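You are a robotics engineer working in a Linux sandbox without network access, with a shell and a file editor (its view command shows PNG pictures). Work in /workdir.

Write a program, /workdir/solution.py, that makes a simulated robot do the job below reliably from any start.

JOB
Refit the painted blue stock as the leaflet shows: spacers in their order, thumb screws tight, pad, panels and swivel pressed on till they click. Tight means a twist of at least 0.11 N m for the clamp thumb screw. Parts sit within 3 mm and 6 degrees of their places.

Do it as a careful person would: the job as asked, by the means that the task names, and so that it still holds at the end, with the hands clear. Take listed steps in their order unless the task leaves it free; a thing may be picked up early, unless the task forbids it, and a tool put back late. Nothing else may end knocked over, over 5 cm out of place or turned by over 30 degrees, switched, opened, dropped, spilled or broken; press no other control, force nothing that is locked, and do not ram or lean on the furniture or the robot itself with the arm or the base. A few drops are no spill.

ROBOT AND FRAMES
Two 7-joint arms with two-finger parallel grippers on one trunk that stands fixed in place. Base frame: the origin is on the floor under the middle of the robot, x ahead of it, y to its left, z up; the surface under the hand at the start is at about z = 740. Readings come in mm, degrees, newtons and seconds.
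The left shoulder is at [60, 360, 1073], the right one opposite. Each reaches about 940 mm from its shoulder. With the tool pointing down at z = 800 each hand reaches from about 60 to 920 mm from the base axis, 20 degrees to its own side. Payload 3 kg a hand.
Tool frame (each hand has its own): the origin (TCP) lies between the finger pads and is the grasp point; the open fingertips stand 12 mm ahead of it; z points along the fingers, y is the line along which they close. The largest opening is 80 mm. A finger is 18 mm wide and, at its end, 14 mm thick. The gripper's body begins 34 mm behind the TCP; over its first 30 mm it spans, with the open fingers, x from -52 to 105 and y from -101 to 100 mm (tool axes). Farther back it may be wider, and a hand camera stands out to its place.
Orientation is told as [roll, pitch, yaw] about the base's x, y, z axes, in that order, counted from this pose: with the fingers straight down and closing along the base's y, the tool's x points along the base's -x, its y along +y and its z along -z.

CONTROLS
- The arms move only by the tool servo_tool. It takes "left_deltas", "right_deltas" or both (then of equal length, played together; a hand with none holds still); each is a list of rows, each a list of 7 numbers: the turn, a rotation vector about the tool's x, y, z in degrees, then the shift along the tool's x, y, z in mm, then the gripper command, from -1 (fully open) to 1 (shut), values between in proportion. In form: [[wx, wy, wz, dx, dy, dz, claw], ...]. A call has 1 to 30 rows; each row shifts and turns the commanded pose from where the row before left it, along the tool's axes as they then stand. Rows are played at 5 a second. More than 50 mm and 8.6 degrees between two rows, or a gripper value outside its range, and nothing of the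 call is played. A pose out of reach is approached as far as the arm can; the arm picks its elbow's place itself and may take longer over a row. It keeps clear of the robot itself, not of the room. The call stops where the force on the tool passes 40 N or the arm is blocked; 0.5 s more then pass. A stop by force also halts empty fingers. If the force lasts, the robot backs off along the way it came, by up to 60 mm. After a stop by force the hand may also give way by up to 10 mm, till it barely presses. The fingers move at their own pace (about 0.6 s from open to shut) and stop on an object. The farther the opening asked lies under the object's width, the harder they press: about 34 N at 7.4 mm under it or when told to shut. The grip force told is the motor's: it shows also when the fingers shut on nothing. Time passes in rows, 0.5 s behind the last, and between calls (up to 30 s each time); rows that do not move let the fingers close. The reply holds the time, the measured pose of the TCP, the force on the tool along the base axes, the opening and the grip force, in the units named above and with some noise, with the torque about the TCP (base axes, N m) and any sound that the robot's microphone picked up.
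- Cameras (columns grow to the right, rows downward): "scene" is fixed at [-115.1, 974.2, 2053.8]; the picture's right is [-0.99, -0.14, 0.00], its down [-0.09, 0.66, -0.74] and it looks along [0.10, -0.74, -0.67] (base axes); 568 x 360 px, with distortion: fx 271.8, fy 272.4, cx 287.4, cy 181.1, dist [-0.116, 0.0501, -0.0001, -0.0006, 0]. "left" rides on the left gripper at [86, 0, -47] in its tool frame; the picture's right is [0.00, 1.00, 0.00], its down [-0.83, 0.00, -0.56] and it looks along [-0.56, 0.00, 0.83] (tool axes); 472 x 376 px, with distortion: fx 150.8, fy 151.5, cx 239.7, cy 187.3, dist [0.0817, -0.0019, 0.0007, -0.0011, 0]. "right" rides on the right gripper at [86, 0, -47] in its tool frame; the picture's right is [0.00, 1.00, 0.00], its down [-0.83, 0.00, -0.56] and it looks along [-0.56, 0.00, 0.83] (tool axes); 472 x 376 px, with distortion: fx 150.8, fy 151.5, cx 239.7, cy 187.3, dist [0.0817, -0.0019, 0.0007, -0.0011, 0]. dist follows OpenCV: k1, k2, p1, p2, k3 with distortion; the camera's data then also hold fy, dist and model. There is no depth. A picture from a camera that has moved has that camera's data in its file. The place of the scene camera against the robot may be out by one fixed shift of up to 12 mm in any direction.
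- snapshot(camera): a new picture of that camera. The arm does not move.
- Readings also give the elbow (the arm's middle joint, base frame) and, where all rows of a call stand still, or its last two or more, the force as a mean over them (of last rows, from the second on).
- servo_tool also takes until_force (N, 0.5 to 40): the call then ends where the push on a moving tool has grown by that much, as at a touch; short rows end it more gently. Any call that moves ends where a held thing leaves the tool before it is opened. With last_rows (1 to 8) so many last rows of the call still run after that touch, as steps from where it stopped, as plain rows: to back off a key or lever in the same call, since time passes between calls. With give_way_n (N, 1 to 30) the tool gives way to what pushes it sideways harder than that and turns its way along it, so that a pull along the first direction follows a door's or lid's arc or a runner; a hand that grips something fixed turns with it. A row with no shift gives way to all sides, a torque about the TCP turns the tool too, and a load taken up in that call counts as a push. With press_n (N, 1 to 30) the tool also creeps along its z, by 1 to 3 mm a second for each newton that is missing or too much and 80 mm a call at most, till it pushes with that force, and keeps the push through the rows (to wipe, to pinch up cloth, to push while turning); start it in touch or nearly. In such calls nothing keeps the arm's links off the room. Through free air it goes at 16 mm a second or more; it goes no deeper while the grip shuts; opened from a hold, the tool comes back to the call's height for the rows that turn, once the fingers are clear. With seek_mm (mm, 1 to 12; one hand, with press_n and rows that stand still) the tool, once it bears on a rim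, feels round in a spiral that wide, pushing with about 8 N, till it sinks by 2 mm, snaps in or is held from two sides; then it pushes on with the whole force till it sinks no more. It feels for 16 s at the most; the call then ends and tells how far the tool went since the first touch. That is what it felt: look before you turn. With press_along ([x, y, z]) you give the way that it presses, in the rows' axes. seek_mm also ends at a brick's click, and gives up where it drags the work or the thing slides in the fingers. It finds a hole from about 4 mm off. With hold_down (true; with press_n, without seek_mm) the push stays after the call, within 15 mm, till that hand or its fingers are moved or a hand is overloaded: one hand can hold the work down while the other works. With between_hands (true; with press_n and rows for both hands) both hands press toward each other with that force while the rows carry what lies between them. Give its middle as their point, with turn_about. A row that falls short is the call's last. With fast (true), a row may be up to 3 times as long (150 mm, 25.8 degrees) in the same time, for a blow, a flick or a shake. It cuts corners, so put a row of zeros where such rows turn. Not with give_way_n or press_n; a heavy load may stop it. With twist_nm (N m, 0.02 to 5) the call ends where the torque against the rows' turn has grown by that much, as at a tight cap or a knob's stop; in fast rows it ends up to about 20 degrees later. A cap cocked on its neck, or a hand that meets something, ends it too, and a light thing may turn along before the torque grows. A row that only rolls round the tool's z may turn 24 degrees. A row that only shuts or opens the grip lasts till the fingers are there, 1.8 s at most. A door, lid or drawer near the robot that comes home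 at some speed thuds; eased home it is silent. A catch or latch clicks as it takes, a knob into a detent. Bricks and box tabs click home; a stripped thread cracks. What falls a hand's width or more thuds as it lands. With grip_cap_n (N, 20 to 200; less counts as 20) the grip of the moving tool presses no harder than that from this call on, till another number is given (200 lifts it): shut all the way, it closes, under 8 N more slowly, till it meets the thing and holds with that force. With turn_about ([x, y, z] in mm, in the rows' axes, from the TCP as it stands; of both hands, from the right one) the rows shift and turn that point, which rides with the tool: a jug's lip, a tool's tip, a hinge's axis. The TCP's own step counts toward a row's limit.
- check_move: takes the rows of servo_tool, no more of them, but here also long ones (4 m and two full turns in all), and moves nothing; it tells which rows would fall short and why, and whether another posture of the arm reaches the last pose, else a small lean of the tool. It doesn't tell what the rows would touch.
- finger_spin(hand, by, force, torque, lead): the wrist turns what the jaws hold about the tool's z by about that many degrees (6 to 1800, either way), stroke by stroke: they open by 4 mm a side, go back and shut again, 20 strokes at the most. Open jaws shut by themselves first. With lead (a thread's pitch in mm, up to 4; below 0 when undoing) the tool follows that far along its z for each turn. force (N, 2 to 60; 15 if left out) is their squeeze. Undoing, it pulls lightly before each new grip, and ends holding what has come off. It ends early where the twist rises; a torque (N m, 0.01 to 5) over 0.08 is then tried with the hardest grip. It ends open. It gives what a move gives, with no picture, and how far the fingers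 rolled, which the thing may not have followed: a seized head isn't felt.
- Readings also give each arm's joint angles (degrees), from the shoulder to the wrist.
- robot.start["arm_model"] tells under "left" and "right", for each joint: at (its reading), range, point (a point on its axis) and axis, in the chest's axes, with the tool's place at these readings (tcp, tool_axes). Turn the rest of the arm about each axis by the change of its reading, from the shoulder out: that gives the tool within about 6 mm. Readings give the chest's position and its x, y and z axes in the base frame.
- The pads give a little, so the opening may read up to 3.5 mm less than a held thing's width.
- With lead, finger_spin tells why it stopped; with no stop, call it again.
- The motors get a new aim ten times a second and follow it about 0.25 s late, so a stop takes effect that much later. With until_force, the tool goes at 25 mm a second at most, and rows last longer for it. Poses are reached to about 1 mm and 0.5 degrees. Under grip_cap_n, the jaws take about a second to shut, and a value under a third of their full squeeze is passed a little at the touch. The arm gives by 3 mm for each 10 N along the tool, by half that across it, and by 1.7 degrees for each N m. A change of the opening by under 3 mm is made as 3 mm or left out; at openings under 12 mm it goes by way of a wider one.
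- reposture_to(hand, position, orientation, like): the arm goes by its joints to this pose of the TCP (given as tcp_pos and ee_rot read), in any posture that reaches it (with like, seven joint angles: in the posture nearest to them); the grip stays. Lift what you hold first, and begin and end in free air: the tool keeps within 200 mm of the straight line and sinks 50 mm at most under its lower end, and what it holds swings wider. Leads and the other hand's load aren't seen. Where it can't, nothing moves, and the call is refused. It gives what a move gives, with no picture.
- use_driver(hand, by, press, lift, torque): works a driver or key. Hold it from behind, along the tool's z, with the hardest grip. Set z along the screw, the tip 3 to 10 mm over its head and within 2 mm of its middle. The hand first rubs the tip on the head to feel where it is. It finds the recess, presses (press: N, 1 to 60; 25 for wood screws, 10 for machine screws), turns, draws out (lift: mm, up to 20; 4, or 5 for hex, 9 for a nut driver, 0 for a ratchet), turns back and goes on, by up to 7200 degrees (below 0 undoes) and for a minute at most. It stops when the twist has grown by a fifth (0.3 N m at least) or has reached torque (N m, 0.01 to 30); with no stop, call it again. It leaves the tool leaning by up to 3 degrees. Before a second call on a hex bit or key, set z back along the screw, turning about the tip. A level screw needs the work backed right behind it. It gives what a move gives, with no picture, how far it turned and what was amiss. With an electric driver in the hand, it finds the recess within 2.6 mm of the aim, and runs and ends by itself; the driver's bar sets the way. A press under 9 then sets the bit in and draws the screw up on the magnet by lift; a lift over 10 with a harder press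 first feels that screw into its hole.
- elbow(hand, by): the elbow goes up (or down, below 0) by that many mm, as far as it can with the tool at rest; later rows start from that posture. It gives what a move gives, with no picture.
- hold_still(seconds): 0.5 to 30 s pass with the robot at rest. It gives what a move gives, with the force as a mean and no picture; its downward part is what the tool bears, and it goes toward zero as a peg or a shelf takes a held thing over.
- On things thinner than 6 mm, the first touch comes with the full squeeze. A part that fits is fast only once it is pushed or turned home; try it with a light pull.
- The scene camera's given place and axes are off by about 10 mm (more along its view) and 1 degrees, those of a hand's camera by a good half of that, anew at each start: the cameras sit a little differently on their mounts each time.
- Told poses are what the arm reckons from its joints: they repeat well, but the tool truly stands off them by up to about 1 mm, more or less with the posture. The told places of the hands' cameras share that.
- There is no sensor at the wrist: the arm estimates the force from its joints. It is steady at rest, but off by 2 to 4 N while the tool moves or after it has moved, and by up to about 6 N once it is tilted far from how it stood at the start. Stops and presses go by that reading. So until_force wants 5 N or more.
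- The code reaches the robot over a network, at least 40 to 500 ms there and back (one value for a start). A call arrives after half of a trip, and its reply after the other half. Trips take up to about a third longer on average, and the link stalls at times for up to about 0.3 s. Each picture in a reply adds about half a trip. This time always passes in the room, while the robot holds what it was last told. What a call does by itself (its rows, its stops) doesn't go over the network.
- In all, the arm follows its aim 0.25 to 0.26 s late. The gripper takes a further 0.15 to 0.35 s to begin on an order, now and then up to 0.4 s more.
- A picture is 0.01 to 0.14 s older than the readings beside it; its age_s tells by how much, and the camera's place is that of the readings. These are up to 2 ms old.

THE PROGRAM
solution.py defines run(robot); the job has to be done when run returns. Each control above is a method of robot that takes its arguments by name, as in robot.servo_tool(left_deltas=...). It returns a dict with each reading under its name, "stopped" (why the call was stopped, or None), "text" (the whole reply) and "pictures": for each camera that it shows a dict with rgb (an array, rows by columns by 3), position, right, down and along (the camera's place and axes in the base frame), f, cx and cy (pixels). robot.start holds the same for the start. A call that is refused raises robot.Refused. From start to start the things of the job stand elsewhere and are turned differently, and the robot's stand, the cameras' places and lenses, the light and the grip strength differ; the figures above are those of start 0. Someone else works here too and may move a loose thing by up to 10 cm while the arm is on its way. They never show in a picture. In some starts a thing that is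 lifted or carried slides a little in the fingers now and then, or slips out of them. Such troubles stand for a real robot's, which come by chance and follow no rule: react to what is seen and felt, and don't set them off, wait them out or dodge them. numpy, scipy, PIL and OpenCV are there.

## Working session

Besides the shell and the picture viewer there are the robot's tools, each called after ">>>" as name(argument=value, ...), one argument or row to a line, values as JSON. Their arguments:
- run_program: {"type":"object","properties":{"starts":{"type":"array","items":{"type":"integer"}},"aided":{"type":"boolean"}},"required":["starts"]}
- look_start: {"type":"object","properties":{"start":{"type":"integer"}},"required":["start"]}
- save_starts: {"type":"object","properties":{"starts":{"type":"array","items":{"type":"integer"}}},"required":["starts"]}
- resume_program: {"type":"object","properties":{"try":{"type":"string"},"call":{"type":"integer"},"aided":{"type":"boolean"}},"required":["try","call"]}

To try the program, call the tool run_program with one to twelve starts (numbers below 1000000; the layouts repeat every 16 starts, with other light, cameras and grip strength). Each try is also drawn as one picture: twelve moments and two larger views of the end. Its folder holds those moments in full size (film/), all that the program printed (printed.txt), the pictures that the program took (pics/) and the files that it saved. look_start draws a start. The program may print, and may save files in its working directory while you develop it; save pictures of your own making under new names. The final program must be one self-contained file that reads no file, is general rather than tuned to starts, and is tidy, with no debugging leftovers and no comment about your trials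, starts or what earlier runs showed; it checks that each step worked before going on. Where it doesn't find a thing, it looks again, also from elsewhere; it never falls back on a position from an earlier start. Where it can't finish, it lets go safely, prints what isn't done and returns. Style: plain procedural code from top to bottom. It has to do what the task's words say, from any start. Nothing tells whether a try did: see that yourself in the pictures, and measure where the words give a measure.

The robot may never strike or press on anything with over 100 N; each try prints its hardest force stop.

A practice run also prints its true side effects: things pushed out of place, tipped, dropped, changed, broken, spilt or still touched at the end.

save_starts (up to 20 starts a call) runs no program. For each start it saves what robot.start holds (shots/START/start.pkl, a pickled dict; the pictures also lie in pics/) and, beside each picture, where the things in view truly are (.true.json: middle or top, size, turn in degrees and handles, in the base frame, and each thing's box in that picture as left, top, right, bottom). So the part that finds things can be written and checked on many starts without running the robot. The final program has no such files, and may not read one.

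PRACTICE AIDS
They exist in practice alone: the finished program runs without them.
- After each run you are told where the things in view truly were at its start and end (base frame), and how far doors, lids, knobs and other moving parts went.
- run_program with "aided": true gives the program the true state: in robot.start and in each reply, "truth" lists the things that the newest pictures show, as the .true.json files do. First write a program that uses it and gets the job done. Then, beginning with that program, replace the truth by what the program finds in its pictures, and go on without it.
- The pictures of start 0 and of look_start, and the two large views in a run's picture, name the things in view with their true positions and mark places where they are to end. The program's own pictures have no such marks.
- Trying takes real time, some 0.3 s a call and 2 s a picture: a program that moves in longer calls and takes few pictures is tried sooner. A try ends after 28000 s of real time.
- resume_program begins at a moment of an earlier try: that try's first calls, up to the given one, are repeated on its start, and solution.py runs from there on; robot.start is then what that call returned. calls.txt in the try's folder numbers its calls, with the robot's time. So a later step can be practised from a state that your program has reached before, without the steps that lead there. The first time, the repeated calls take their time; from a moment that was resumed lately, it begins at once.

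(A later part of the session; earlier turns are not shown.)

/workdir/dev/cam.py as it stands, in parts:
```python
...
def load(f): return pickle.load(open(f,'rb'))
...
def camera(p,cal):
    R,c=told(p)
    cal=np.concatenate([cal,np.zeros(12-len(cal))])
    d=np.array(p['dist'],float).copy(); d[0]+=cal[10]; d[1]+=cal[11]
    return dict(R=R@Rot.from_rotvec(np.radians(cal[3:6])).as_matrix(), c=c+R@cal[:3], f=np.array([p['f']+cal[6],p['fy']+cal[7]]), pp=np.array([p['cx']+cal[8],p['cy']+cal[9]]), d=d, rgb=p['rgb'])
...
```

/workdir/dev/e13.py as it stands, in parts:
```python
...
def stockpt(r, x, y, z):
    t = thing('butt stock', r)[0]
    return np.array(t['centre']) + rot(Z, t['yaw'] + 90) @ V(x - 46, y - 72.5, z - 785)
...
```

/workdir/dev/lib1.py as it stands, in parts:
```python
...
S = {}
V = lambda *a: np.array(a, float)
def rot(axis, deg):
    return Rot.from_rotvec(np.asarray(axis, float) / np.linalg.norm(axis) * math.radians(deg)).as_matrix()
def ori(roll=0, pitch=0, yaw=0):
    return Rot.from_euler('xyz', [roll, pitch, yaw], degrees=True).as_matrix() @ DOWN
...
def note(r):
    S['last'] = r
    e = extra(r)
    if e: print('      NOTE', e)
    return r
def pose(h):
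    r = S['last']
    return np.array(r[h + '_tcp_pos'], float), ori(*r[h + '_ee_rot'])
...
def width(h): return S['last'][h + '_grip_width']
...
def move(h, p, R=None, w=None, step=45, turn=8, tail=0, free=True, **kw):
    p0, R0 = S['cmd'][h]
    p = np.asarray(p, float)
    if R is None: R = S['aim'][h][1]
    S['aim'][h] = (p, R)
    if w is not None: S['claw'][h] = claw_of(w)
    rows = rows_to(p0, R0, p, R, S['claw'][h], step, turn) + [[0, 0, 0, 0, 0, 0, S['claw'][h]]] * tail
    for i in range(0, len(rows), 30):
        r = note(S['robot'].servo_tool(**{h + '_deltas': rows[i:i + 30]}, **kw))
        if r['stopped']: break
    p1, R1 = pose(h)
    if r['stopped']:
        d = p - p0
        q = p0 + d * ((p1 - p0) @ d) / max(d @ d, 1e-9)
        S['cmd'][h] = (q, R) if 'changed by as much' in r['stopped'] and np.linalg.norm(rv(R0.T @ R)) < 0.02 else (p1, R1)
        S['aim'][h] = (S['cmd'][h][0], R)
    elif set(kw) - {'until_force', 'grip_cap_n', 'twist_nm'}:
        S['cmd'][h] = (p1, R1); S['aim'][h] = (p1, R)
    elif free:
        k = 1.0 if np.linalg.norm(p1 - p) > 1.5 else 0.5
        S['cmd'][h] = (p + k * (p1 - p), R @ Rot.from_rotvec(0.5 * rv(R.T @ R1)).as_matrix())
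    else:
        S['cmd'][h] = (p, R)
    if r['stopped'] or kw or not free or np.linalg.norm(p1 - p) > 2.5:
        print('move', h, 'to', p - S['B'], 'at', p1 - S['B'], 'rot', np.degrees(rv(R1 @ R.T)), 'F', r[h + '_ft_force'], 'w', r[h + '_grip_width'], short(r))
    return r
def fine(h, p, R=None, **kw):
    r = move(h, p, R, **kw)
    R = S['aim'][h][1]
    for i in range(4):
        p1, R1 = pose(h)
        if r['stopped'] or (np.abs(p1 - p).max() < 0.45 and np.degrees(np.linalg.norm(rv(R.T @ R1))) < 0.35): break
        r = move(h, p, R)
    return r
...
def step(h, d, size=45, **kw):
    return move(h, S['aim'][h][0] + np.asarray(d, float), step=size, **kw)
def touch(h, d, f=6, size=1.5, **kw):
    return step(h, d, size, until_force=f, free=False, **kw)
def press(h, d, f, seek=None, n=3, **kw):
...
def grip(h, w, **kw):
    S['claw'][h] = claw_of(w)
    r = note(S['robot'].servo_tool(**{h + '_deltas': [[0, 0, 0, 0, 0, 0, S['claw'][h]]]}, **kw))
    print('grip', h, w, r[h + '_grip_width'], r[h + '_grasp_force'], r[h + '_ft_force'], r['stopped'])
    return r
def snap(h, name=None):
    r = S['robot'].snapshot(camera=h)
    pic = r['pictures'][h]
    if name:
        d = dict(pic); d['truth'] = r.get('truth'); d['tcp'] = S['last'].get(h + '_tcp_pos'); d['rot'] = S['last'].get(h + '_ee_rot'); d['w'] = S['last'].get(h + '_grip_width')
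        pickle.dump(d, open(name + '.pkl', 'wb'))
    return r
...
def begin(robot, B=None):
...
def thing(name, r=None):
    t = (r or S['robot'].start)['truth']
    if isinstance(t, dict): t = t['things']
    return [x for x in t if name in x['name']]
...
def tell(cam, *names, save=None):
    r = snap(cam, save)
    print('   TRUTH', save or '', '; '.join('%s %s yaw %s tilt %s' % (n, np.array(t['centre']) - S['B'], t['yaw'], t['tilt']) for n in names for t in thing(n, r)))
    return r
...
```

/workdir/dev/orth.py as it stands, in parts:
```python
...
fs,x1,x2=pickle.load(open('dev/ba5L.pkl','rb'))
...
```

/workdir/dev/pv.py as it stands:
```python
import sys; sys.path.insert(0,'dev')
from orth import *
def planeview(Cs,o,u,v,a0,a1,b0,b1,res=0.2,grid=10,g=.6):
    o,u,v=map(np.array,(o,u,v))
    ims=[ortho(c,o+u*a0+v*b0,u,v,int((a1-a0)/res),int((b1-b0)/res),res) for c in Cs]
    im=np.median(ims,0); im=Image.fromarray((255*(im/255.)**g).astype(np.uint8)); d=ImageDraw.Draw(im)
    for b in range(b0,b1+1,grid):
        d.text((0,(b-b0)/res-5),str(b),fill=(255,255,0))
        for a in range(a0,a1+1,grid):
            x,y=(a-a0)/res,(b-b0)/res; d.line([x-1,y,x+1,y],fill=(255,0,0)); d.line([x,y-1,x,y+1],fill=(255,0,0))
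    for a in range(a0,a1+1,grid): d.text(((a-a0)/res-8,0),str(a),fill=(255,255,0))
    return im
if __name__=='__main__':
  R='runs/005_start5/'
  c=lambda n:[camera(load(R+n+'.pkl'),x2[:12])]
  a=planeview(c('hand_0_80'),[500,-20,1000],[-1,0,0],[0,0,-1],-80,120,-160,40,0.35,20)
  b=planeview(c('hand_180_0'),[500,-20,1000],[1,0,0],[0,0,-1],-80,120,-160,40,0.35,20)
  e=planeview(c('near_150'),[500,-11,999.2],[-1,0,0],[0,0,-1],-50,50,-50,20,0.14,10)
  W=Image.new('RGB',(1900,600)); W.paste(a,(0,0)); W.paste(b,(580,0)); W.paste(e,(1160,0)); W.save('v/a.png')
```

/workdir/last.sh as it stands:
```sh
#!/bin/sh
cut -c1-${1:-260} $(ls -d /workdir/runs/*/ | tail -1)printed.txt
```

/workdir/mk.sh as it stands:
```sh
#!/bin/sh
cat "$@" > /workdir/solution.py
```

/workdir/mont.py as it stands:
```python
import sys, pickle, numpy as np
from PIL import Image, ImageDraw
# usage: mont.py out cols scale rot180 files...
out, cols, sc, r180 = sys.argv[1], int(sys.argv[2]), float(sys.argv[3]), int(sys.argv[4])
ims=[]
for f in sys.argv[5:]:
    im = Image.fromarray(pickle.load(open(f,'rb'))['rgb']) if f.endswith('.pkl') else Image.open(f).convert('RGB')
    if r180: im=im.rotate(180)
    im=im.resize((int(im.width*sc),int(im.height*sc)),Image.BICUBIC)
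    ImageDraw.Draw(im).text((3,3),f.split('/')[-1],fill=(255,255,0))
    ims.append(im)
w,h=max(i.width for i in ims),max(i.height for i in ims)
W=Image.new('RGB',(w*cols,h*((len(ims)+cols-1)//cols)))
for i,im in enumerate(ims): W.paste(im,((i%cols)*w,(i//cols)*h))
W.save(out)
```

View /workdir/v/m.png

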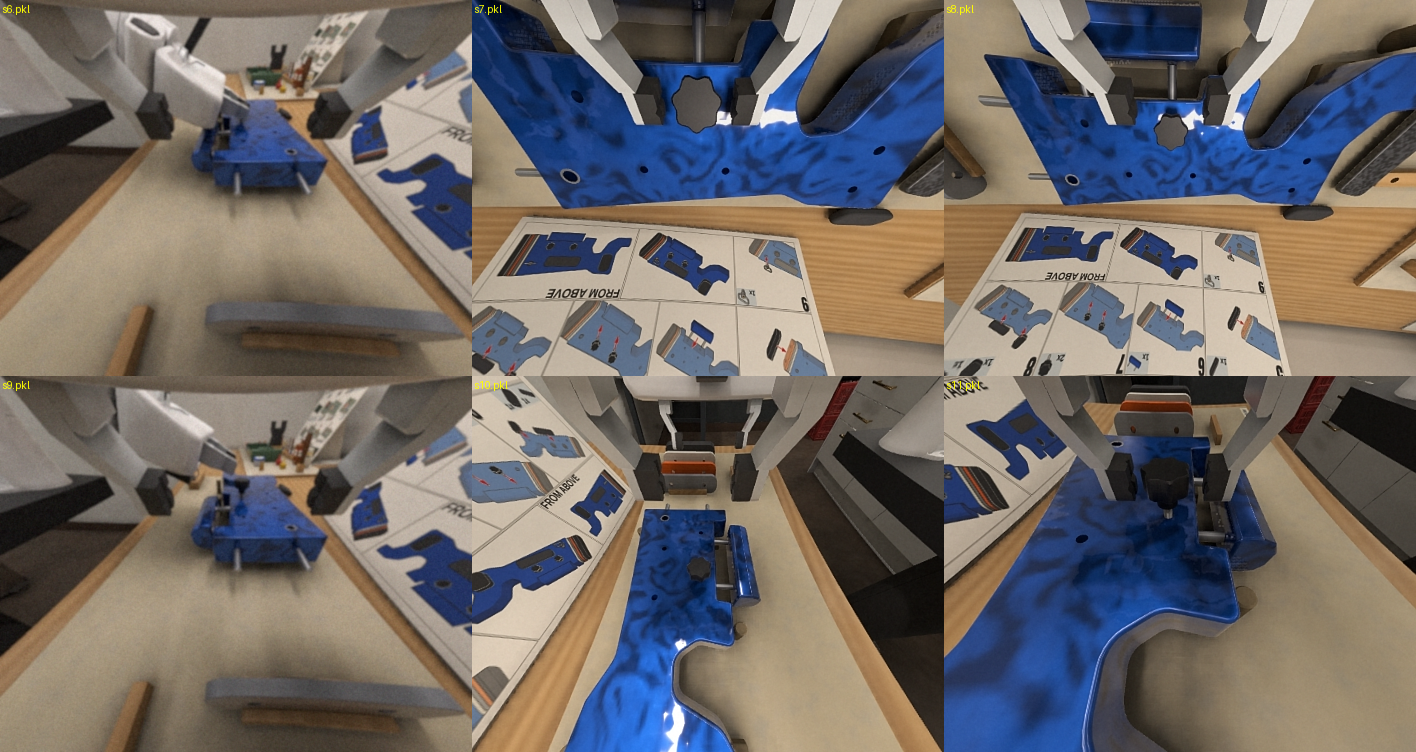

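```bash
cd /workdir; cat > /tmp/a.py <<'EOF'
import sys; sys.path.insert(0,'dev')
from pv import *
R='runs/004_start5/'
c=lambda n:[camera(load(R+n+'.pkl'),x2[:12])]
W=Image.new('RGB',(1500,1100))
for i,n in enumerate('012'):
    C=c('sw'+n); print(C[0]['c']-[519,345,784])
    W.paste(planeview(C,[519,345,784],[1,0,0] if i else [0,-1,0],[0,0,-1],-30,30,-30,30,0.125,10,0.7),(i*500,0))
for i,n in enumerate('abc'):
    C=c('car'+n); a=math.radians(167)
    W.paste(planeview(C,[697,355,769],[math.cos(a),math.sin(a),0],[math.sin(a),-math.cos(a),0],-70,70,-30,30,0.28,10,0.6),(i*500,490))
    C=c('rub'+n); print(C[0]['c']-[795,322,750])
    W.paste(planeview(C,[795,322,758],[0,-1,0],[-1,0,0],-50,50,-40,40,0.2,10,0.6),(i*500,710))
W.save('v/m.png')
EOF
python3 /tmp/a.py 2>&1 | tail -6
```

```text
[-62.47944682  -3.38179178  92.3354175 ]
[-46.18493153 -85.42499006  72.55239652]
[-37.23001191  87.66622143  71.57805332]
[-51.66414752  -5.06921388 110.19788064]
[-28.38635004 -89.1364548   78.73393602]
[-39.66548238  92.68678565  84.52108274]
```

View /workdir/v/m.png

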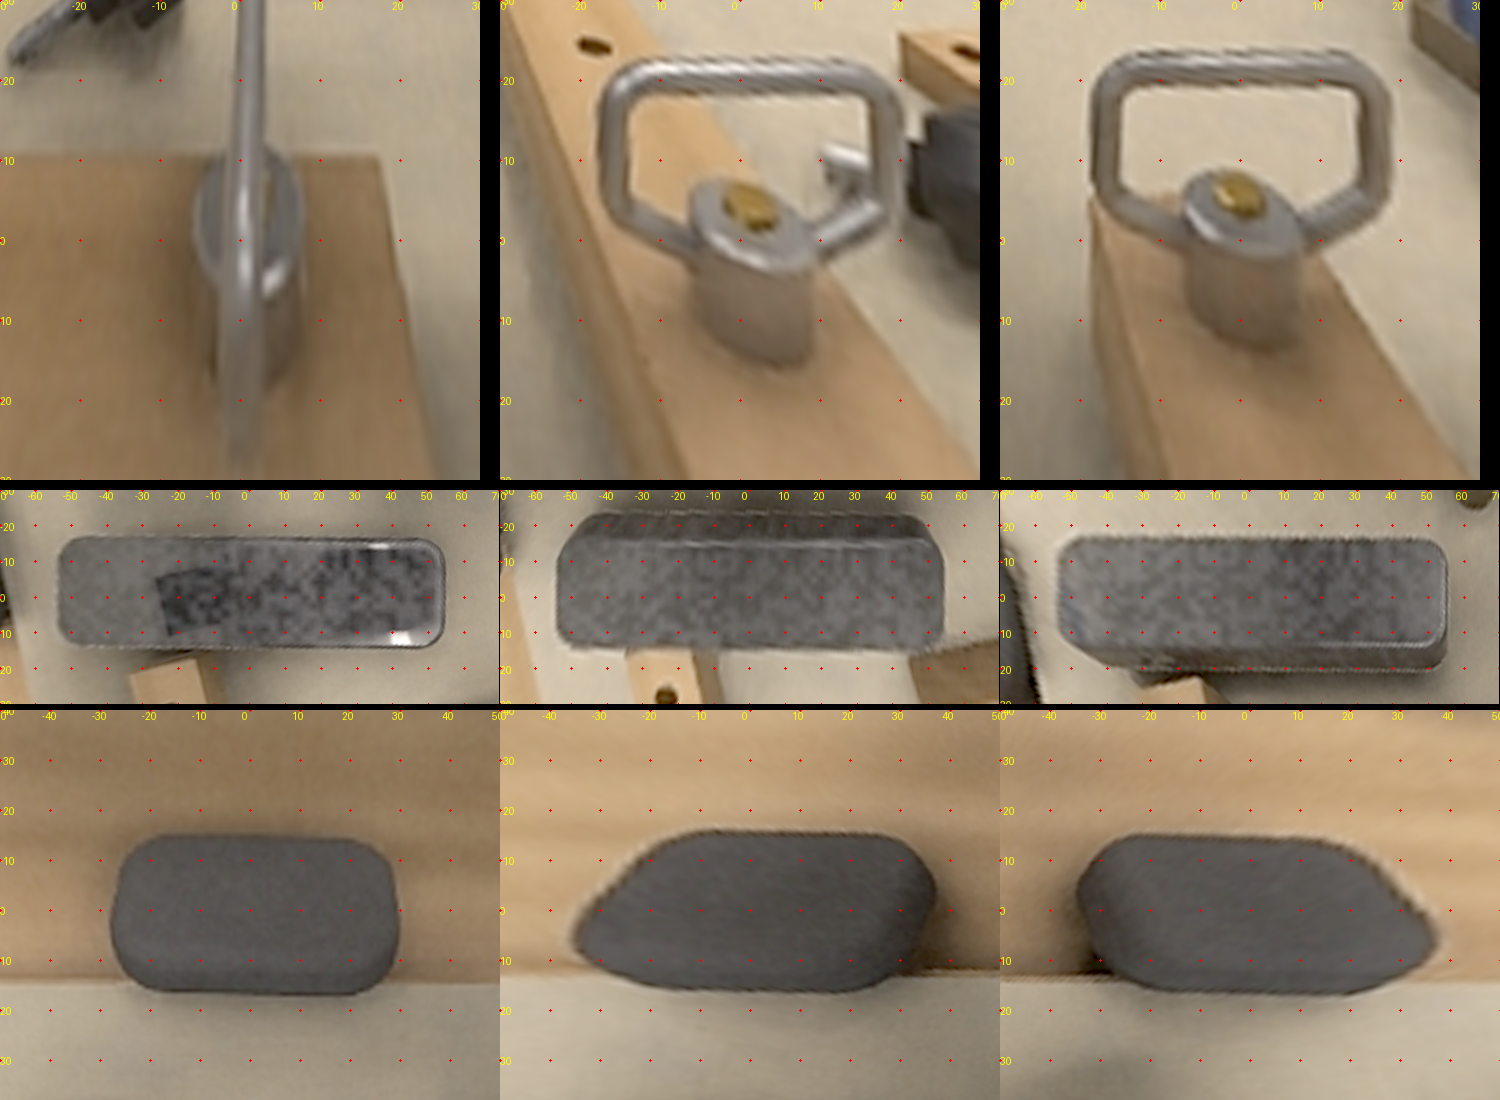

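```bash
cd /workdir; head -5 dev/e13.py > dev/lib2.py; cat > dev/e14.py <<'EOF'
def hop(h, p, drop, depth, name, offs=((0, 0), (1.2, 0), (-1.2, 0), (0, 1.2), (0, -1.2), (1.2, 1.2), (-1.2, 1.2), (1.2, -1.2), (-1.2, -1.2)), R=None):
    for off in offs:
        fine(h, p + [*off, 0], R)
        touch(h, [0, 0, -drop], 5)
        tell(h, name, 'butt stock')
        if pose(h)[0][2] < p[2] - depth: return True
        step(h, [0, 0, 4])
def clickdown(h, name):
    for f in (8, 12, 16, 20, 24, 28, 32):
        r = press(h, -Z, min(f, 30))
        tell(h, name)
        if 'heard' in r['text']: break
def run(robot):
    B = begin(robot, [630, 70, 0])
    h, o = 'left', 'right'
    move(o, B + [-100, -350, 950], ori())
    c = V(697, 355, 760)
    move(h, c + [0, 0, 120], ori(0, 0, -13), w=42)
    tell(h, 'carbon', save='p0')
    g = V(697, 355, 760 + 12.5 - 2)
    move(h, g + [0, 0, 15]); fine(h, g, until_force=10)
    grip(h, 0); tell(h, 'carbon', save='p1')
    step(h, [0, 0, 20], 5); step(h, [0, 0, 80])
    move(h, B + [69.5, 23.6, 860], ori(0, 0, -90))
    r = tell(h, 'carbon', 'butt stock', save='p2')
    s = np.array(thing('carbon', r)[0]['centre'])
    p = pose(h)[0] + stockpt(r, 69.55, 23.65, 804 + 8.5 + 3) - s
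    hop(h, p, 14, 5.5, 'carbon')
    snap(h, 'p3')
    step(h, [0, 0, 0], w=42, tail=3); step(h, [0, 0, 25]); tell(h, 'carbon', save='p4')
    step(h, [0, 0, 0], w=0, tail=4)
    touch(h, [0, 0, -30], 6)
    clickdown(h, 'carbon')
    step(h, [0, 0, 70]); tell(h, 'carbon', save='p5')
    c = V(519, 345, 784)
    move(h, c + [0, 0, 100], ori(), w=26)
    fine(h, c + [0, 0, 4])
    grip(h, 0); tell(h, 'swivel', save='p6')
    step(h, [0, 0, 20], 5); step(h, [0, 0, 60])
    move(h, B + [77.6, -74, 860], ori(0, 0, -90))
    r = tell(h, 'swivel', 'butt stock', save='p7')
    print(S['last']['left_joint angles'])
    s = np.array(thing('swivel', r)[0]['centre'])
    p = pose(h)[0] + stockpt(r, 77.6, -74, 804 + 20.5 + 3) - s
    hop(h, p, 14, 5.5, 'swivel')
    clickdown(h, 'swivel')
    snap(h, 'p8')
    step(h, [0, 0, 10], w=30, tail=3); step(h, [0, 0, 70]); tell(h, 'swivel')
    c = V(795, 322, 750)
    R = ori(0, 0, 0)
    move(h, c + [0, 0, 120], R, w=70)
    move(h, c + [0, 0, 30]); fine(h, c + [1, 0, 10], until_force=10)
    grip(h, 0); tell(h, 'rubber', save='p9')
    step(h, [0, 0, 20], 5); step(h, [0, 0, 80])
    for pitch in (25, -25):
        move(h, B + [69.5, 170, 880], ori(0, 0, -90) @ rot(Y, pitch))
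        r = tell(h, 'rubber', 'butt stock', save='p10')
        if thing('rubber', r)[0]['tilt'] < 10: break
    s = np.array(thing('rubber', r)[0]['centre'])
    p = pose(h)[0] + stockpt(r, 69.65, 170.1, 804 + 10 + 3) - s
    hop(h, p, 14, 5, 'rubber')
    step(h, [0, 0, 0], w=70, tail=3); step(h, [0, 0, 35]); tell(h, 'rubber', save='p11')
    move(h, stockpt(r, 69.65, 170.1, 845), ori(0, 0, -90), w=0, tail=4)
    touch(h, [0, 0, -30], 6)
    clickdown(h, 'rubber')
    step(h, [0, 0, 70]); tell(h, 'rubber', 'carbon', 'swivel', 'butt stock', save='p12')
EOF
./mk.sh dev/lib1.py dev/lib2.py dev/e14.py
```

```text
(no output)
```

>>> run_program(
  starts=[5],
  aided=true,
)

```text
start 5: the program ran to its end; ended at 150 s after 160 calls; force stops 0; side effects: none; picture: runs/030_start5/film.png
truly, at the start (base frame, mm): white butt spacer middle [685.0, -264.0, 771.0], turned 0.0 degrees; grey butt spacer middle [685.0, -159.0, 771.0], turned 0.0 degrees; orange butt spacer middle [685.0, -212.0, 771.0], turned 0.0 degrees; blue cheek rest middle [523.0, -3.0, 771.0], turned 88.0 degrees; black recoil pad middle [685.0, -318.0, 771.0], turned 0.0 degrees; clamp thumb screw middle [492.0, 499.0, 766.0], turned -131.0 degrees; clamp thumb screw middle [573.0, 384.0, 762.0], turned -104.0 degrees; carbon side panel middle [697.0, 355.0, 760.0], turned 167.0 degrees; rubber grip panel middle [795.0, 322.0, 750.0], turned -1.0 degrees; push button swivel middle [519.0, 345.0, 784.0], turned 0.0 degrees; blue butt stock middle [676.0, 143.0, 785.0], turned -90.0 degrees; beige work board middle [630.0, 70.0, 764.0], turned -90.0 degrees; brass rod guide middle [765.0, 595.0, 767.0], turned -90.0 degrees; wooden rod handle middle [910.0, 545.0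, 811.0], turned -90.0 degrees
truly, at the end (base frame, mm): white butt spacer middle [685.0, -264.0, 771.0], turned 0.0 degrees; grey butt spacer middle [685.0, -159.0, 771.0], turned 0.0 degrees; orange butt spacer middle [685.0, -212.0, 771.0], turned 0.0 degrees; blue cheek rest middle [523.0, -3.0, 771.0], turned 88.0 degrees; black recoil pad middle [685.0, -318.0, 771.0], turned 0.0 degrees; clamp thumb screw middle [492.0, 499.0, 766.0], turned -131.0 degrees; clamp thumb screw middle [573.0, 384.0, 762.0], turned -104.0 degrees; carbon side panel middle [700.0, 95.0, 805.0], turned 90.0 degrees; rubber grip panel middle [700.0, 241.0, 806.0], turned -90.0 degrees; push button swivel middle [707.0, -2.0, 815.0], turned -79.0 degrees; blue butt stock middle [676.0, 142.0, 785.0], turned -90.0 degrees; beige work board middle [630.0, 70.0, 764.0], turned -90.0 degrees; stock leaflet middle [926.0, 48.0, 873.0], turned -97.0 degrees; wooden rod handle middle [910.0, 545.0, 811.0], turned -90.0 degrees; brass rod guide middle [765.0, 595.0, 767.0], turned -90.0 degrees; yellow spout cap middle [860.0, 615.0, 772.0], turned -90.0 degrees
 69.6 173.6 822.7] rot [-0.   0.1  0.3] F [0.1, 0.8, 2.7] w 57.3 row 6 (left hand): TOUCH
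   TRUTH  rubber [ 70. 170. 813.] yaw -91.0 tilt 0; butt stock [ 46.  72. 785.] yaw -90.0 tilt 0
move left to [ 69.  170.9 813. ] at [ 69.  170.8 823.8] rot [-0.   0.2  0.1] F [-0.9, 0.7, 1.6] w 57.3 row 4 (left hand): TOUCH
   TRUTH  rubber [ 69. 167. 814.] yaw -91.0 tilt 0; butt stock [ 46.  72. 785.] yaw -90.0 tilt 0
move left to [ 70.2 173.3 813. ] at [ 70.8 173.4 822.8] rot [ 0.  0. -0.] F [-0.9, 0.2, 2.2] w 57.3 row 5 (left hand): TOUCH
   TRUTH  rubber [ 71. 170. 813.] yaw -91.0 tilt 0; butt stock [ 46.  72. 785.] yaw -90.0 tilt 0
move left to [ 67.8 173.3 813. ] at [ 68.1 173.6 823.7] rot [ 0.  0. -0.] F [-1.2, 1.0, 2.3] w 57.3 row 4 (left hand): TOUCH
   TRUTH  rubber [ 68. 170. 814.] yaw -91.0 tilt 0; butt stock [ 46.  72. 785.] yaw -90.0 tilt 0
move left to [ 70.2 170.9 813. ] at [ 70.5 171.3 823.9] rot [ 0.  0. -0.] F [-0.3, 0.1, 2.4] w 57.3 row 6 (left hand): TOUCH
   TRUTH  rubber [ 71. 168. 814.] yaw -91.0 tilt 0; butt stock [ 46.  72. 785.] yaw -90.0 tilt 0
move left to [ 67.8 170.9 813. ] at [ 68.4 170.7 823.9] rot [ 0.  0. -0.] F [-1.2, 1.3, 1.5] w 57.3 row 6 (left hand): TOUCH
   TRUTH  rubber [ 69. 168. 814.] yaw -91.0 tilt 0; butt stock [ 46.  72. 785.] yaw -90.0 tilt 0
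   TRUTH p11 rubber [ 69. 172. 813.] yaw -90.0 tilt 22
move left to [ 69.6 169.6 815. ] at [ 70.1 169.8 830.2] rot [ 0.1 -0.1 -0.1] F [-0.4, -1.2, 0.9] w 0.0 row 15 (left hand): TOUCH
press left 8 None at [ 70.1 169.8 830. ] moved [ 0.   0.  -0.2] rot [ 0.1 -0.1 -0.1] F [-3.3, -0.1, 8.3] w 0.0 t 145.0 None
   TRUTH  rubber [ 71. 171. 807.] yaw -90.0 tilt 0
press left 12 None at [ 70.2 169.7 829.9] moved [ 0.1 -0.1 -0.1] rot [ 0.1 -0.1 -0.1] F [-5.2, 0.1, 12.1] w 0.0 t 146.3 None
   TRUTH  rubber [ 71. 171. 807.] yaw -90.0 tilt 0
press left 16 None at [ 70.3 169.7 829.8] moved [ 0.1  0.  -0.1] rot [ 0.1 -0.1 -0.1] F [-6.5, 0.5, 16.0] w 0.0 t 147.6 None
   TRUTH  rubber [ 71. 171. 807.] yaw -90.0 tilt 0
      NOTE ['heard: snap']
press left 20 None at [ 70.  169.5 828.8] moved [-0.3 -0.2 -1. ] rot [ 0.1 -0.2 -0.1] F [-6.1, 0.6, 16.8] w 0.0 t 148.9 None
   TRUTH  rubber [ 70. 171. 806.] yaw -90.0 tilt 0
move left to [ 70.  169.5 898.8] at [ 69.4 170.2 889.3] rot [ 0.1 -0.1 -0.1] F [-0.9, 0.4, 0.3] w 0.0 
   TRUTH p12 rubber [ 70. 171. 806.] yaw -90.0 tilt 0; carbon [ 70.  25. 805.] yaw 90.0 tilt 0; swivel [ 77. -72. 815.] yaw -79.0 tilt 0; butt stock [ 46.  72. 785.] yaw -90.0 tilt 0
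```

```bash
cd /workdir; ./last.sh 200; d=$(ls -d runs/*/ | tail -1); tail -1 $d/calls.txt; python3 mont.py v/m.png 4 0.8 1 $d/p[1-9].pkl $d/p1[012].pkl
```

```text
   TRUTH p0 carbon [ 67. 285. 760.] yaw 167.0 tilt 0
move left to [ 67.  285.  770.5] at [ 67.5 284.6 770.7] rot [-0.  -0.1 -0.1] F [-0.7, -0.4, 0.8] w 42.1 
grip left 0 31.1 37.9 [-0.6, -0.4, 0.8] None
   TRUTH p1 carbon [ 67. 286. 761.] yaw 167.0 tilt 1
   TRUTH p2 carbon [ 71.  23. 843.] yaw 90.0 tilt 0; butt stock [ 46.  73. 785.] yaw -90.0 tilt 0
move left to [ 69.8  24.4 819. ] at [ 69.8  24.6 823.7] rot [0. 0. 0.] F [-1.1, -1.2, 1.8] w 30.6 row 10 (left hand): TOUCH
   TRUTH  carbon [ 70.  25. 806.] yaw 90.0 tilt 0; butt stock [ 46.  73. 785.] yaw -90.0 tilt 0
   TRUTH p4 carbon [ 70.  25. 806.] yaw 90.0 tilt 0
move left to [ 69.7  24.3 818.7] at [ 69.5  24.7 827. ] rot [0.  0.  0.1] F [-0.2, -0.3, 2.8] w 0.0 row 18 (left hand): TOUCH
press left 8 None at [ 70.   24.5 826.9] moved [ 0.5 -0.2 -0.1] rot [ 0.  -0.1  0.1] F [-1.0, 0.3, 7.7] w 0.0 t 27.0 None
   TRUTH  carbon [ 70.  25. 806.] yaw 90.0 tilt 0
press left 12 None at [ 70.   24.4 826.8] moved [ 0.  -0.1 -0.1] rot [ 0.  -0.1  0.1] F [-1.9, 1.7, 13.0] w 0.0 t 28.3 None
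   TRUTH  carbon [ 70.  25. 806.] yaw 90.0 tilt 0
press left 16 None at [ 70.   24.3 826.8] moved [ 0.  -0.1  0. ] rot [ 0.  -0.1  0.1] F [-3.6, 2.7, 16.9] w 0.0 t 29.6 None
   TRUTH  carbon [ 70.  25. 806.] yaw 90.0 tilt 0
press left 20 None at [ 70.   24.2 826.7] moved [ 0.  -0.1 -0.1] rot [ 0.  -0.1  0.1] F [-5.4, 3.6, 20.8] w 0.0 t 31.1 None
   TRUTH  carbon [ 70.  25. 806.] yaw 90.0 tilt 0
press left 24 None at [ 70.   24.2 826.7] moved [0. 0. 0.] rot [ 0.  -0.2  0.1] F [-6.8, 4.2, 24.6] w 0.0 t 32.4 None
   TRUTH  carbon [ 70.  25. 806.] yaw 90.0 tilt 0
      NOTE ['heard: snap']
press left 28 None at [ 69.9  24.3 825.7] moved [-0.1  0.1 -1. ] rot [ 0.  -0.1  0.1] F [-8.8, 4.9, 26.1] w 0.0 t 33.7 None
   TRUTH  carbon [ 70.  25. 805.] yaw 90.0 tilt 0
move left to [ 69.9  24.3 895.7] at [ 69.8  24.4 882.6] rot [0.1 0.1 0.1] F [-0.1, -1.3, 0.8] w 0.0 
   TRUTH p5 carbon [ 70.  25. 805.] yaw 90.0 tilt 0
grip left 0 12.9 38.4 [-1.3, -0.7, 0.1] None
   TRUTH p6 swivel [-111.  276.  785.] yaw 0.0 tilt 1
   TRUTH p7 swivel [ 78. -75. 858.] yaw -79.0 tilt 0; butt stock [ 46.  73. 785.] yaw -90.0 tilt 0
[15.6, 50.4, 19.2, 75.9, -18.1, 56.3, -51.5]
move left to [ 77.4 -72.4 817.6] at [ 77.6 -71.9 827.8] rot [ 0.   0.  -0.1] F [-0.8, -0.7, 0.7] w 12.7 row 5 (left hand): TOUCH
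   TRUTH  swivel [ 78. -73. 824.] yaw -79.0 tilt 0; butt stock [ 46.  73. 785.] yaw -90.0 tilt 0
move left to [ 78.6 -72.4 817.6] at [ 78.8 -72.5 828.5] rot [-0.1  0.  -0.1] F [-2.0, -0.3, 2.0] w 12.7 row 5 (left hand): TOUCH
   TRUTH  swivel [ 79. -73. 824.] yaw -79.0 tilt 0; butt stock [ 46.  73. 785.] yaw -90.0 tilt 0
move left to [ 76.2 -72.4 817.6] at [ 76.7 -72.5 828.3] rot [ 0.   0.  -0.1] F [-0.2, -0.1, 1.6] w 12.7 row 6 (left hand): TOUCH
   TRUTH  swivel [ 77. -73. 824.] yaw -79.0 tilt 0; butt stock [ 46.  73. 785.] yaw -90.0 tilt 0
move left to [ 77.4 -71.2 817.6] at [ 77.5 -71.1 819.5] rot [-0.1 -0.1 -0.1] F [-0.9, -0.3, 4.2] w 12.7 
   TRUTH  swivel [ 78. -72. 816.] yaw -79.0 tilt 0; butt stock [ 46.  73. 785.] yaw -90.0 tilt 0
press left 8 None at [ 77.8 -71.2 819.3] moved [ 0.3 -0.1 -0.2] rot [-0.1 -0.2  0. ] F [-0.9, 1.0, 7.5] w 12.7 t 70.8 None
   TRUTH  swivel [ 78. -72. 815.] yaw -79.0 tilt 0
      NOTE ['heard: snap']
press left 12 None at [ 77.6 -70.9 818.3] moved [-0.2  0.3 -1. ] rot [-0.1 -0.2 -0.1] F [-3.8, 3.0, 9.5] w 12.7 t 72.2 None
   TRUTH  swivel [ 78. -72. 815.] yaw -79.0 tilt 0
move left to [ 77.6 -70.9 828.3] at [ 76.9 -71.3 822.6] rot [-0.1 -0.2 -0.1] F [-1.1, -1.2, 0.3] w 29.7 
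   TRUTH  swivel [ 77. -72. 815.] yaw -79.0 tilt 0
move left to [166. 252. 760.] at [165.6 252.5 759.9] rot [ 0.1 -0.1  0. ] F [-1.4, 0.3, 0.6] w 69.7 
grip left 0 54.7 37.5 [-1.1, -0.4, 1.0] None
   TRUTH p9 rubber [165. 253. 750.] yaw -1.0 tilt 25
   TRUTH p10 rubber [ 69. 175. 871.] yaw -91.0 tilt 50; butt stock [ 46.  72. 785.] yaw -90.0 tilt 0
   TRUTH p10 rubber [ 70. 167. 870.] yaw -91.0 tilt 1; butt stock [ 46.  72. 785.] yaw -90.0 tilt 0
move left to [ 69.  172.1 813. ] at [ 69.1 172.9 823.2] rot [ 0.1 -0.1 -0.2] F [-1.4, -0.4, 0.5] w 57.3 row 5 (left hand): TOUCH
   TRUTH  rubber [ 69. 170. 814.] yaw -91.0 tilt 1; butt stock [ 46.  72. 785.] yaw -90.0 tilt 0
move left to [ 70.2 172.1 813. ] at [ 70.1 172.2 823.8] rot [-0.   0.2  0.2] F [-0.5, -0.6, 3.0] w 57.3 row 4 (left hand): TOUCH
   TRUTH  rubber [ 70. 169. 814.] yaw -91.0 tilt 0; butt stock [ 46.  72. 785.] yaw -90.0 tilt 0
move left to [ 67.8 172.1 813. ] at [ 67.8 172.  823.7] rot [-0.   0.2  0.2] F [-0.4, -0.2, 2.2] w 57.3 row 5 (left hand): TOUCH
   TRUTH  rubber [ 68. 169. 814.] yaw -91.0 tilt 0; butt stock [ 46.  72. 785.] yaw -90.0 tilt 0
move left to [ 69.  173.3 813. ] at [ 69.6 173.6 822.7] rot [-0.   0.1  0.3] F [0.1, 0.8, 2.7] w 57.3 row 6 (left hand): TOUCH
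   TRUTH  rubber [ 70. 170. 813.] yaw -91.0 tilt 0; butt stock [ 46.  72. 785.] yaw -90.0 tilt 0
move left to [ 69.  170.9 813. ] at [ 69.  170.8 823.8] rot [-0.   0.2  0.1] F [-0.9, 0.7, 1.6] w 57.3 row 4 (left hand): TOUCH
   TRUTH  rubber [ 69. 167. 814.] yaw -91.0 tilt 0; butt stock [ 46.  72. 785.] yaw -90.0 tilt 0
move left to [ 70.2 173.3 813. ] at [ 70.8 173.4 822.8] rot [ 0.  0. -0.] F [-0.9, 0.2, 2.2] w 57.3 row 5 (left hand): TOUCH
   TRUTH  rubber [ 71. 170. 813.] yaw -91.0 tilt 0; butt stock [ 46.  72. 785.] yaw -90.0 tilt 0
move left to [ 67.8 173.3 813. ] at [ 68.1 173.6 823.7] rot [ 0.  0. -0.] F [-1.2, 1.0, 2.3] w 57.3 row 4 (left hand): TOUCH
   TRUTH  rubber [ 68. 170. 814.] yaw -91.0 tilt 0; butt stock [ 46.  72. 785.] yaw -90.0 tilt 0
move left to [ 70.2 170.9 813. ] at [ 70.5 171.3 823.9] rot [ 0.  0. -0.] F [-0.3, 0.1, 2.4] w 57.3 row 6 (left hand): TOUCH
   TRUTH  rubber [ 71. 168. 814.] yaw -91.0 tilt 0; butt stock [ 46.  72. 785.] yaw -90.0 tilt 0
move left to [ 67.8 170.9 813. ] at [ 68.4 170.7 823.9] rot [ 0.  0. -0.] F [-1.2, 1.3, 1.5] w 57.3 row 6 (left hand): TOUCH
   TRUTH  rubber [ 69. 168. 814.] yaw -91.0 tilt 0; butt stock [ 46.  72. 785.] yaw -90.0 tilt 0
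   TRUTH p11 rubber [ 69. 172. 813.] yaw -90.0 tilt 22
move left to [ 69.6 169.6 815. ] at [ 70.1 169.8 830.2] rot [ 0.1 -0.1 -0.1] F [-0.4, -1.2, 0.9] w 0.0 row 15 (left hand): TOUCH
press left 8 None at [ 70.1 169.8 830. ] moved [ 0.   0.  -0.2] rot [ 0.1 -0.1 -0.1] F [-3.3, -0.1, 8.3] w 0.0 t 145.0 None
   TRUTH  rubber [ 71. 171. 807.] yaw -90.0 tilt 0
press left 12 None at [ 70.2 169.7 829.9] moved [ 0.1 -0.1 -0.1] rot [ 0.1 -0.1 -0.1] F [-5.2, 0.1, 12.1] w 0.0 t 146.3 None
   TRUTH  rubber [ 71. 171. 807.] yaw -90.0 tilt 0
press left 16 None at [ 70.3 169.7 829.8] moved [ 0.1  0.  -0.1] rot [ 0.1 -0.1 -0.1] F [-6.5, 0.5, 16.0] w 0.0 t 147.6 None
   TRUTH  rubber [ 71. 171. 807.] yaw -90.0 tilt 0
      NOTE ['heard: snap']
press left 20 None at [ 70.  169.5 828.8] moved [-0.3 -0.2 -1. ] rot [ 0.1 -0.2 -0.1] F [-6.1, 0.6, 16.8] w 0.0 t 148.9 None
   TRUTH  rubber [ 70. 171. 806.] yaw -90.0 tilt 0
move left to [ 70.  169.5 898.8] at [ 69.4 170.2 889.3] rot [ 0.1 -0.1 -0.1] F [-0.9, 0.4, 0.3] w 0.0 
   TRUTH p12 rubber [ 70. 171. 806.] yaw -90.0 tilt 0; carbon [ 70.  25. 805.] yaw 90.0 tilt 0; swivel [ 77. -72. 815.] yaw -79.0 tilt 0; butt stock [ 46.  72. 785.] yaw -90.0 tilt 0
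160 150.1 s snapshot
```

View /workdir/v/m.png

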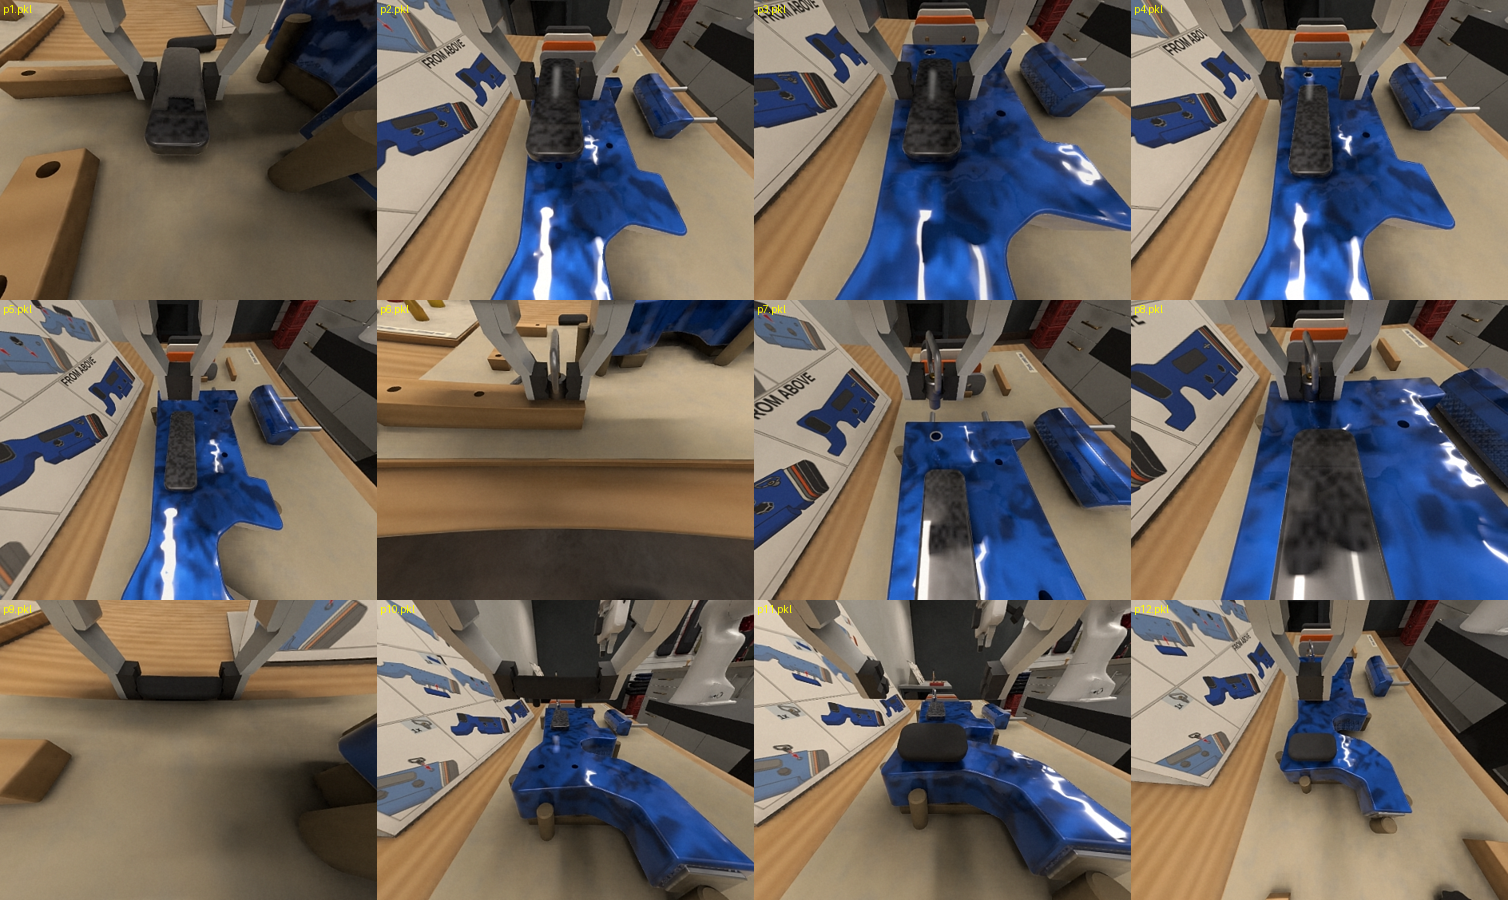

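```bash
cd /workdir; cat > dev/e15.py <<'EOF'
KNOWN = {}
def update(r, skip=None):
    t = r['truth']
    if isinstance(t, dict): t = t['things']
    for x in t:
        n = x['name']
        if 'screw' in n:
            ks = [k for k in KNOWN if 'screw' in k]
            d = {k: np.linalg.norm(np.array(KNOWN[k]['centre']) - x['centre']) for k in ks}
            if len(ks) < 2 and (not ks or min(d.values()) > 5): n += str(len(ks))
            else: n = min(d, key=d.get)
        if n in KNOWN and not (skip and skip in n) and np.linalg.norm(np.array(KNOWN[n]['centre']) - x['centre']) > 3:
            print('  MOVED', n, np.array(KNOWN[n]['centre']) - S['B'], KNOWN[n]['yaw'], KNOWN[n]['tilt'], '->', np.array(x['centre']) - S['B'], x['yaw'], x['tilt'], 't', S['last']['time_s'])
        KNOWN[n] = x
def get(n): return [v for k, v in KNOWN.items() if n in k][0]
def look(h, skip=None):
    r = snap(h); update(r, skip); return r
def run(robot):
    B = begin(robot)
    update(robot.start)
    move('left', B + [-60, 300, 1000], ori()); look('left')
    move('right', B + [-60, -250, 1000], ori()); look('right')
    for name, h, w, dz in (('white', 'right', 26, 20), ('grey', 'right', 26, 20), ('orange', 'right', 26, 20), ('pad', 'right', 44, 18), ('cheek', 'right', 50, 4), ('swivel', 'left', 26, 4)):
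        if h == 'left': move('right', B + [-60, -300, 1000], ori())
        for k in range(3):
            t = get(name); c = np.array(t['centre']); yaw = (t['yaw'] + 90) % 180 - 90
            if name == 'cheek':
                a = math.radians(t['yaw']); c = c - 23.5 * V(-math.sin(a), math.cos(a), 0)
            move(h, c + [0, 0, 110], ori(0, 0, yaw), w=w); look(h)
            if get(name)['centre'] == t['centre']: break
        if name != 'cheek' and name != 'swivel' and t['tilt'] < 80: print('skip', name); continue
        g = c + [0, 0, dz]
        move(h, g + [0, 0, 35]); look(h)
        if np.linalg.norm(np.array(get(name)['centre']) - t['centre']) > 3: step(h, [0, 0, 80]); continue
        r = move(h, g, until_force=10)
        S['claw'][h] = 1; note(robot.servo_tool(**{h + '_deltas': [[0, 0, 0, 0, 0, 0, 1]]})); look(h, name)
        rel = lambda: pose(h)[1].T @ (np.array(get(name)['centre']) - pose(h)[0])
        r0 = rel(); w0 = width(h); t0 = get(name)
        ok = True
        for i, p in enumerate((g + [0, 0, 25], g + [0, 0, 90], B + [0, -130 if h == 'right' else 100, 880], B + [40, -150 if h == 'right' else 50, 870], g + [0, 0, 90], g + [0, 0, 35])):
            r = move(h, p, step=45 if i else 5); look(h, name)
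            if np.linalg.norm(rel() - r0) > 1.8 or r['stopped'] or abs(get(name)['tilt'] - t0['tilt']) > 2:
                print('  SLIP', name, 'leg', i, 'rel', rel() - r0, 'w', w0, width(h), 'at', np.array(get(name)['centre']) - B, get(name)['yaw'], get(name)['tilt'], 'hand', pose(h)[0] - B, 't', r['time_s'], r['stopped'])
                r0 = rel(); t0 = get(name)
                if width(h) < 3: ok = False; break
        if ok:
            fine(h, g + [0, 0, 15]); move(h, g, until_force=6)
        step(h, [0, 0, 0], w=w, tail=3); step(h, [0, 0, 80]); look(h, name)
        if not ok: print('   lies', np.array(get(name)['centre']) - B, get(name)['yaw'], get(name)['tilt'])
    update(robot.snapshot(camera='scene'))
EOF
sed "s/    if r\['stopped'\] or kw or not free or/    if r['stopped'] or/" dev/lib1.py > dev/lib1q.py; ./mk.sh dev/lib1q.py dev/e15.py
```

```text
(no output)
```

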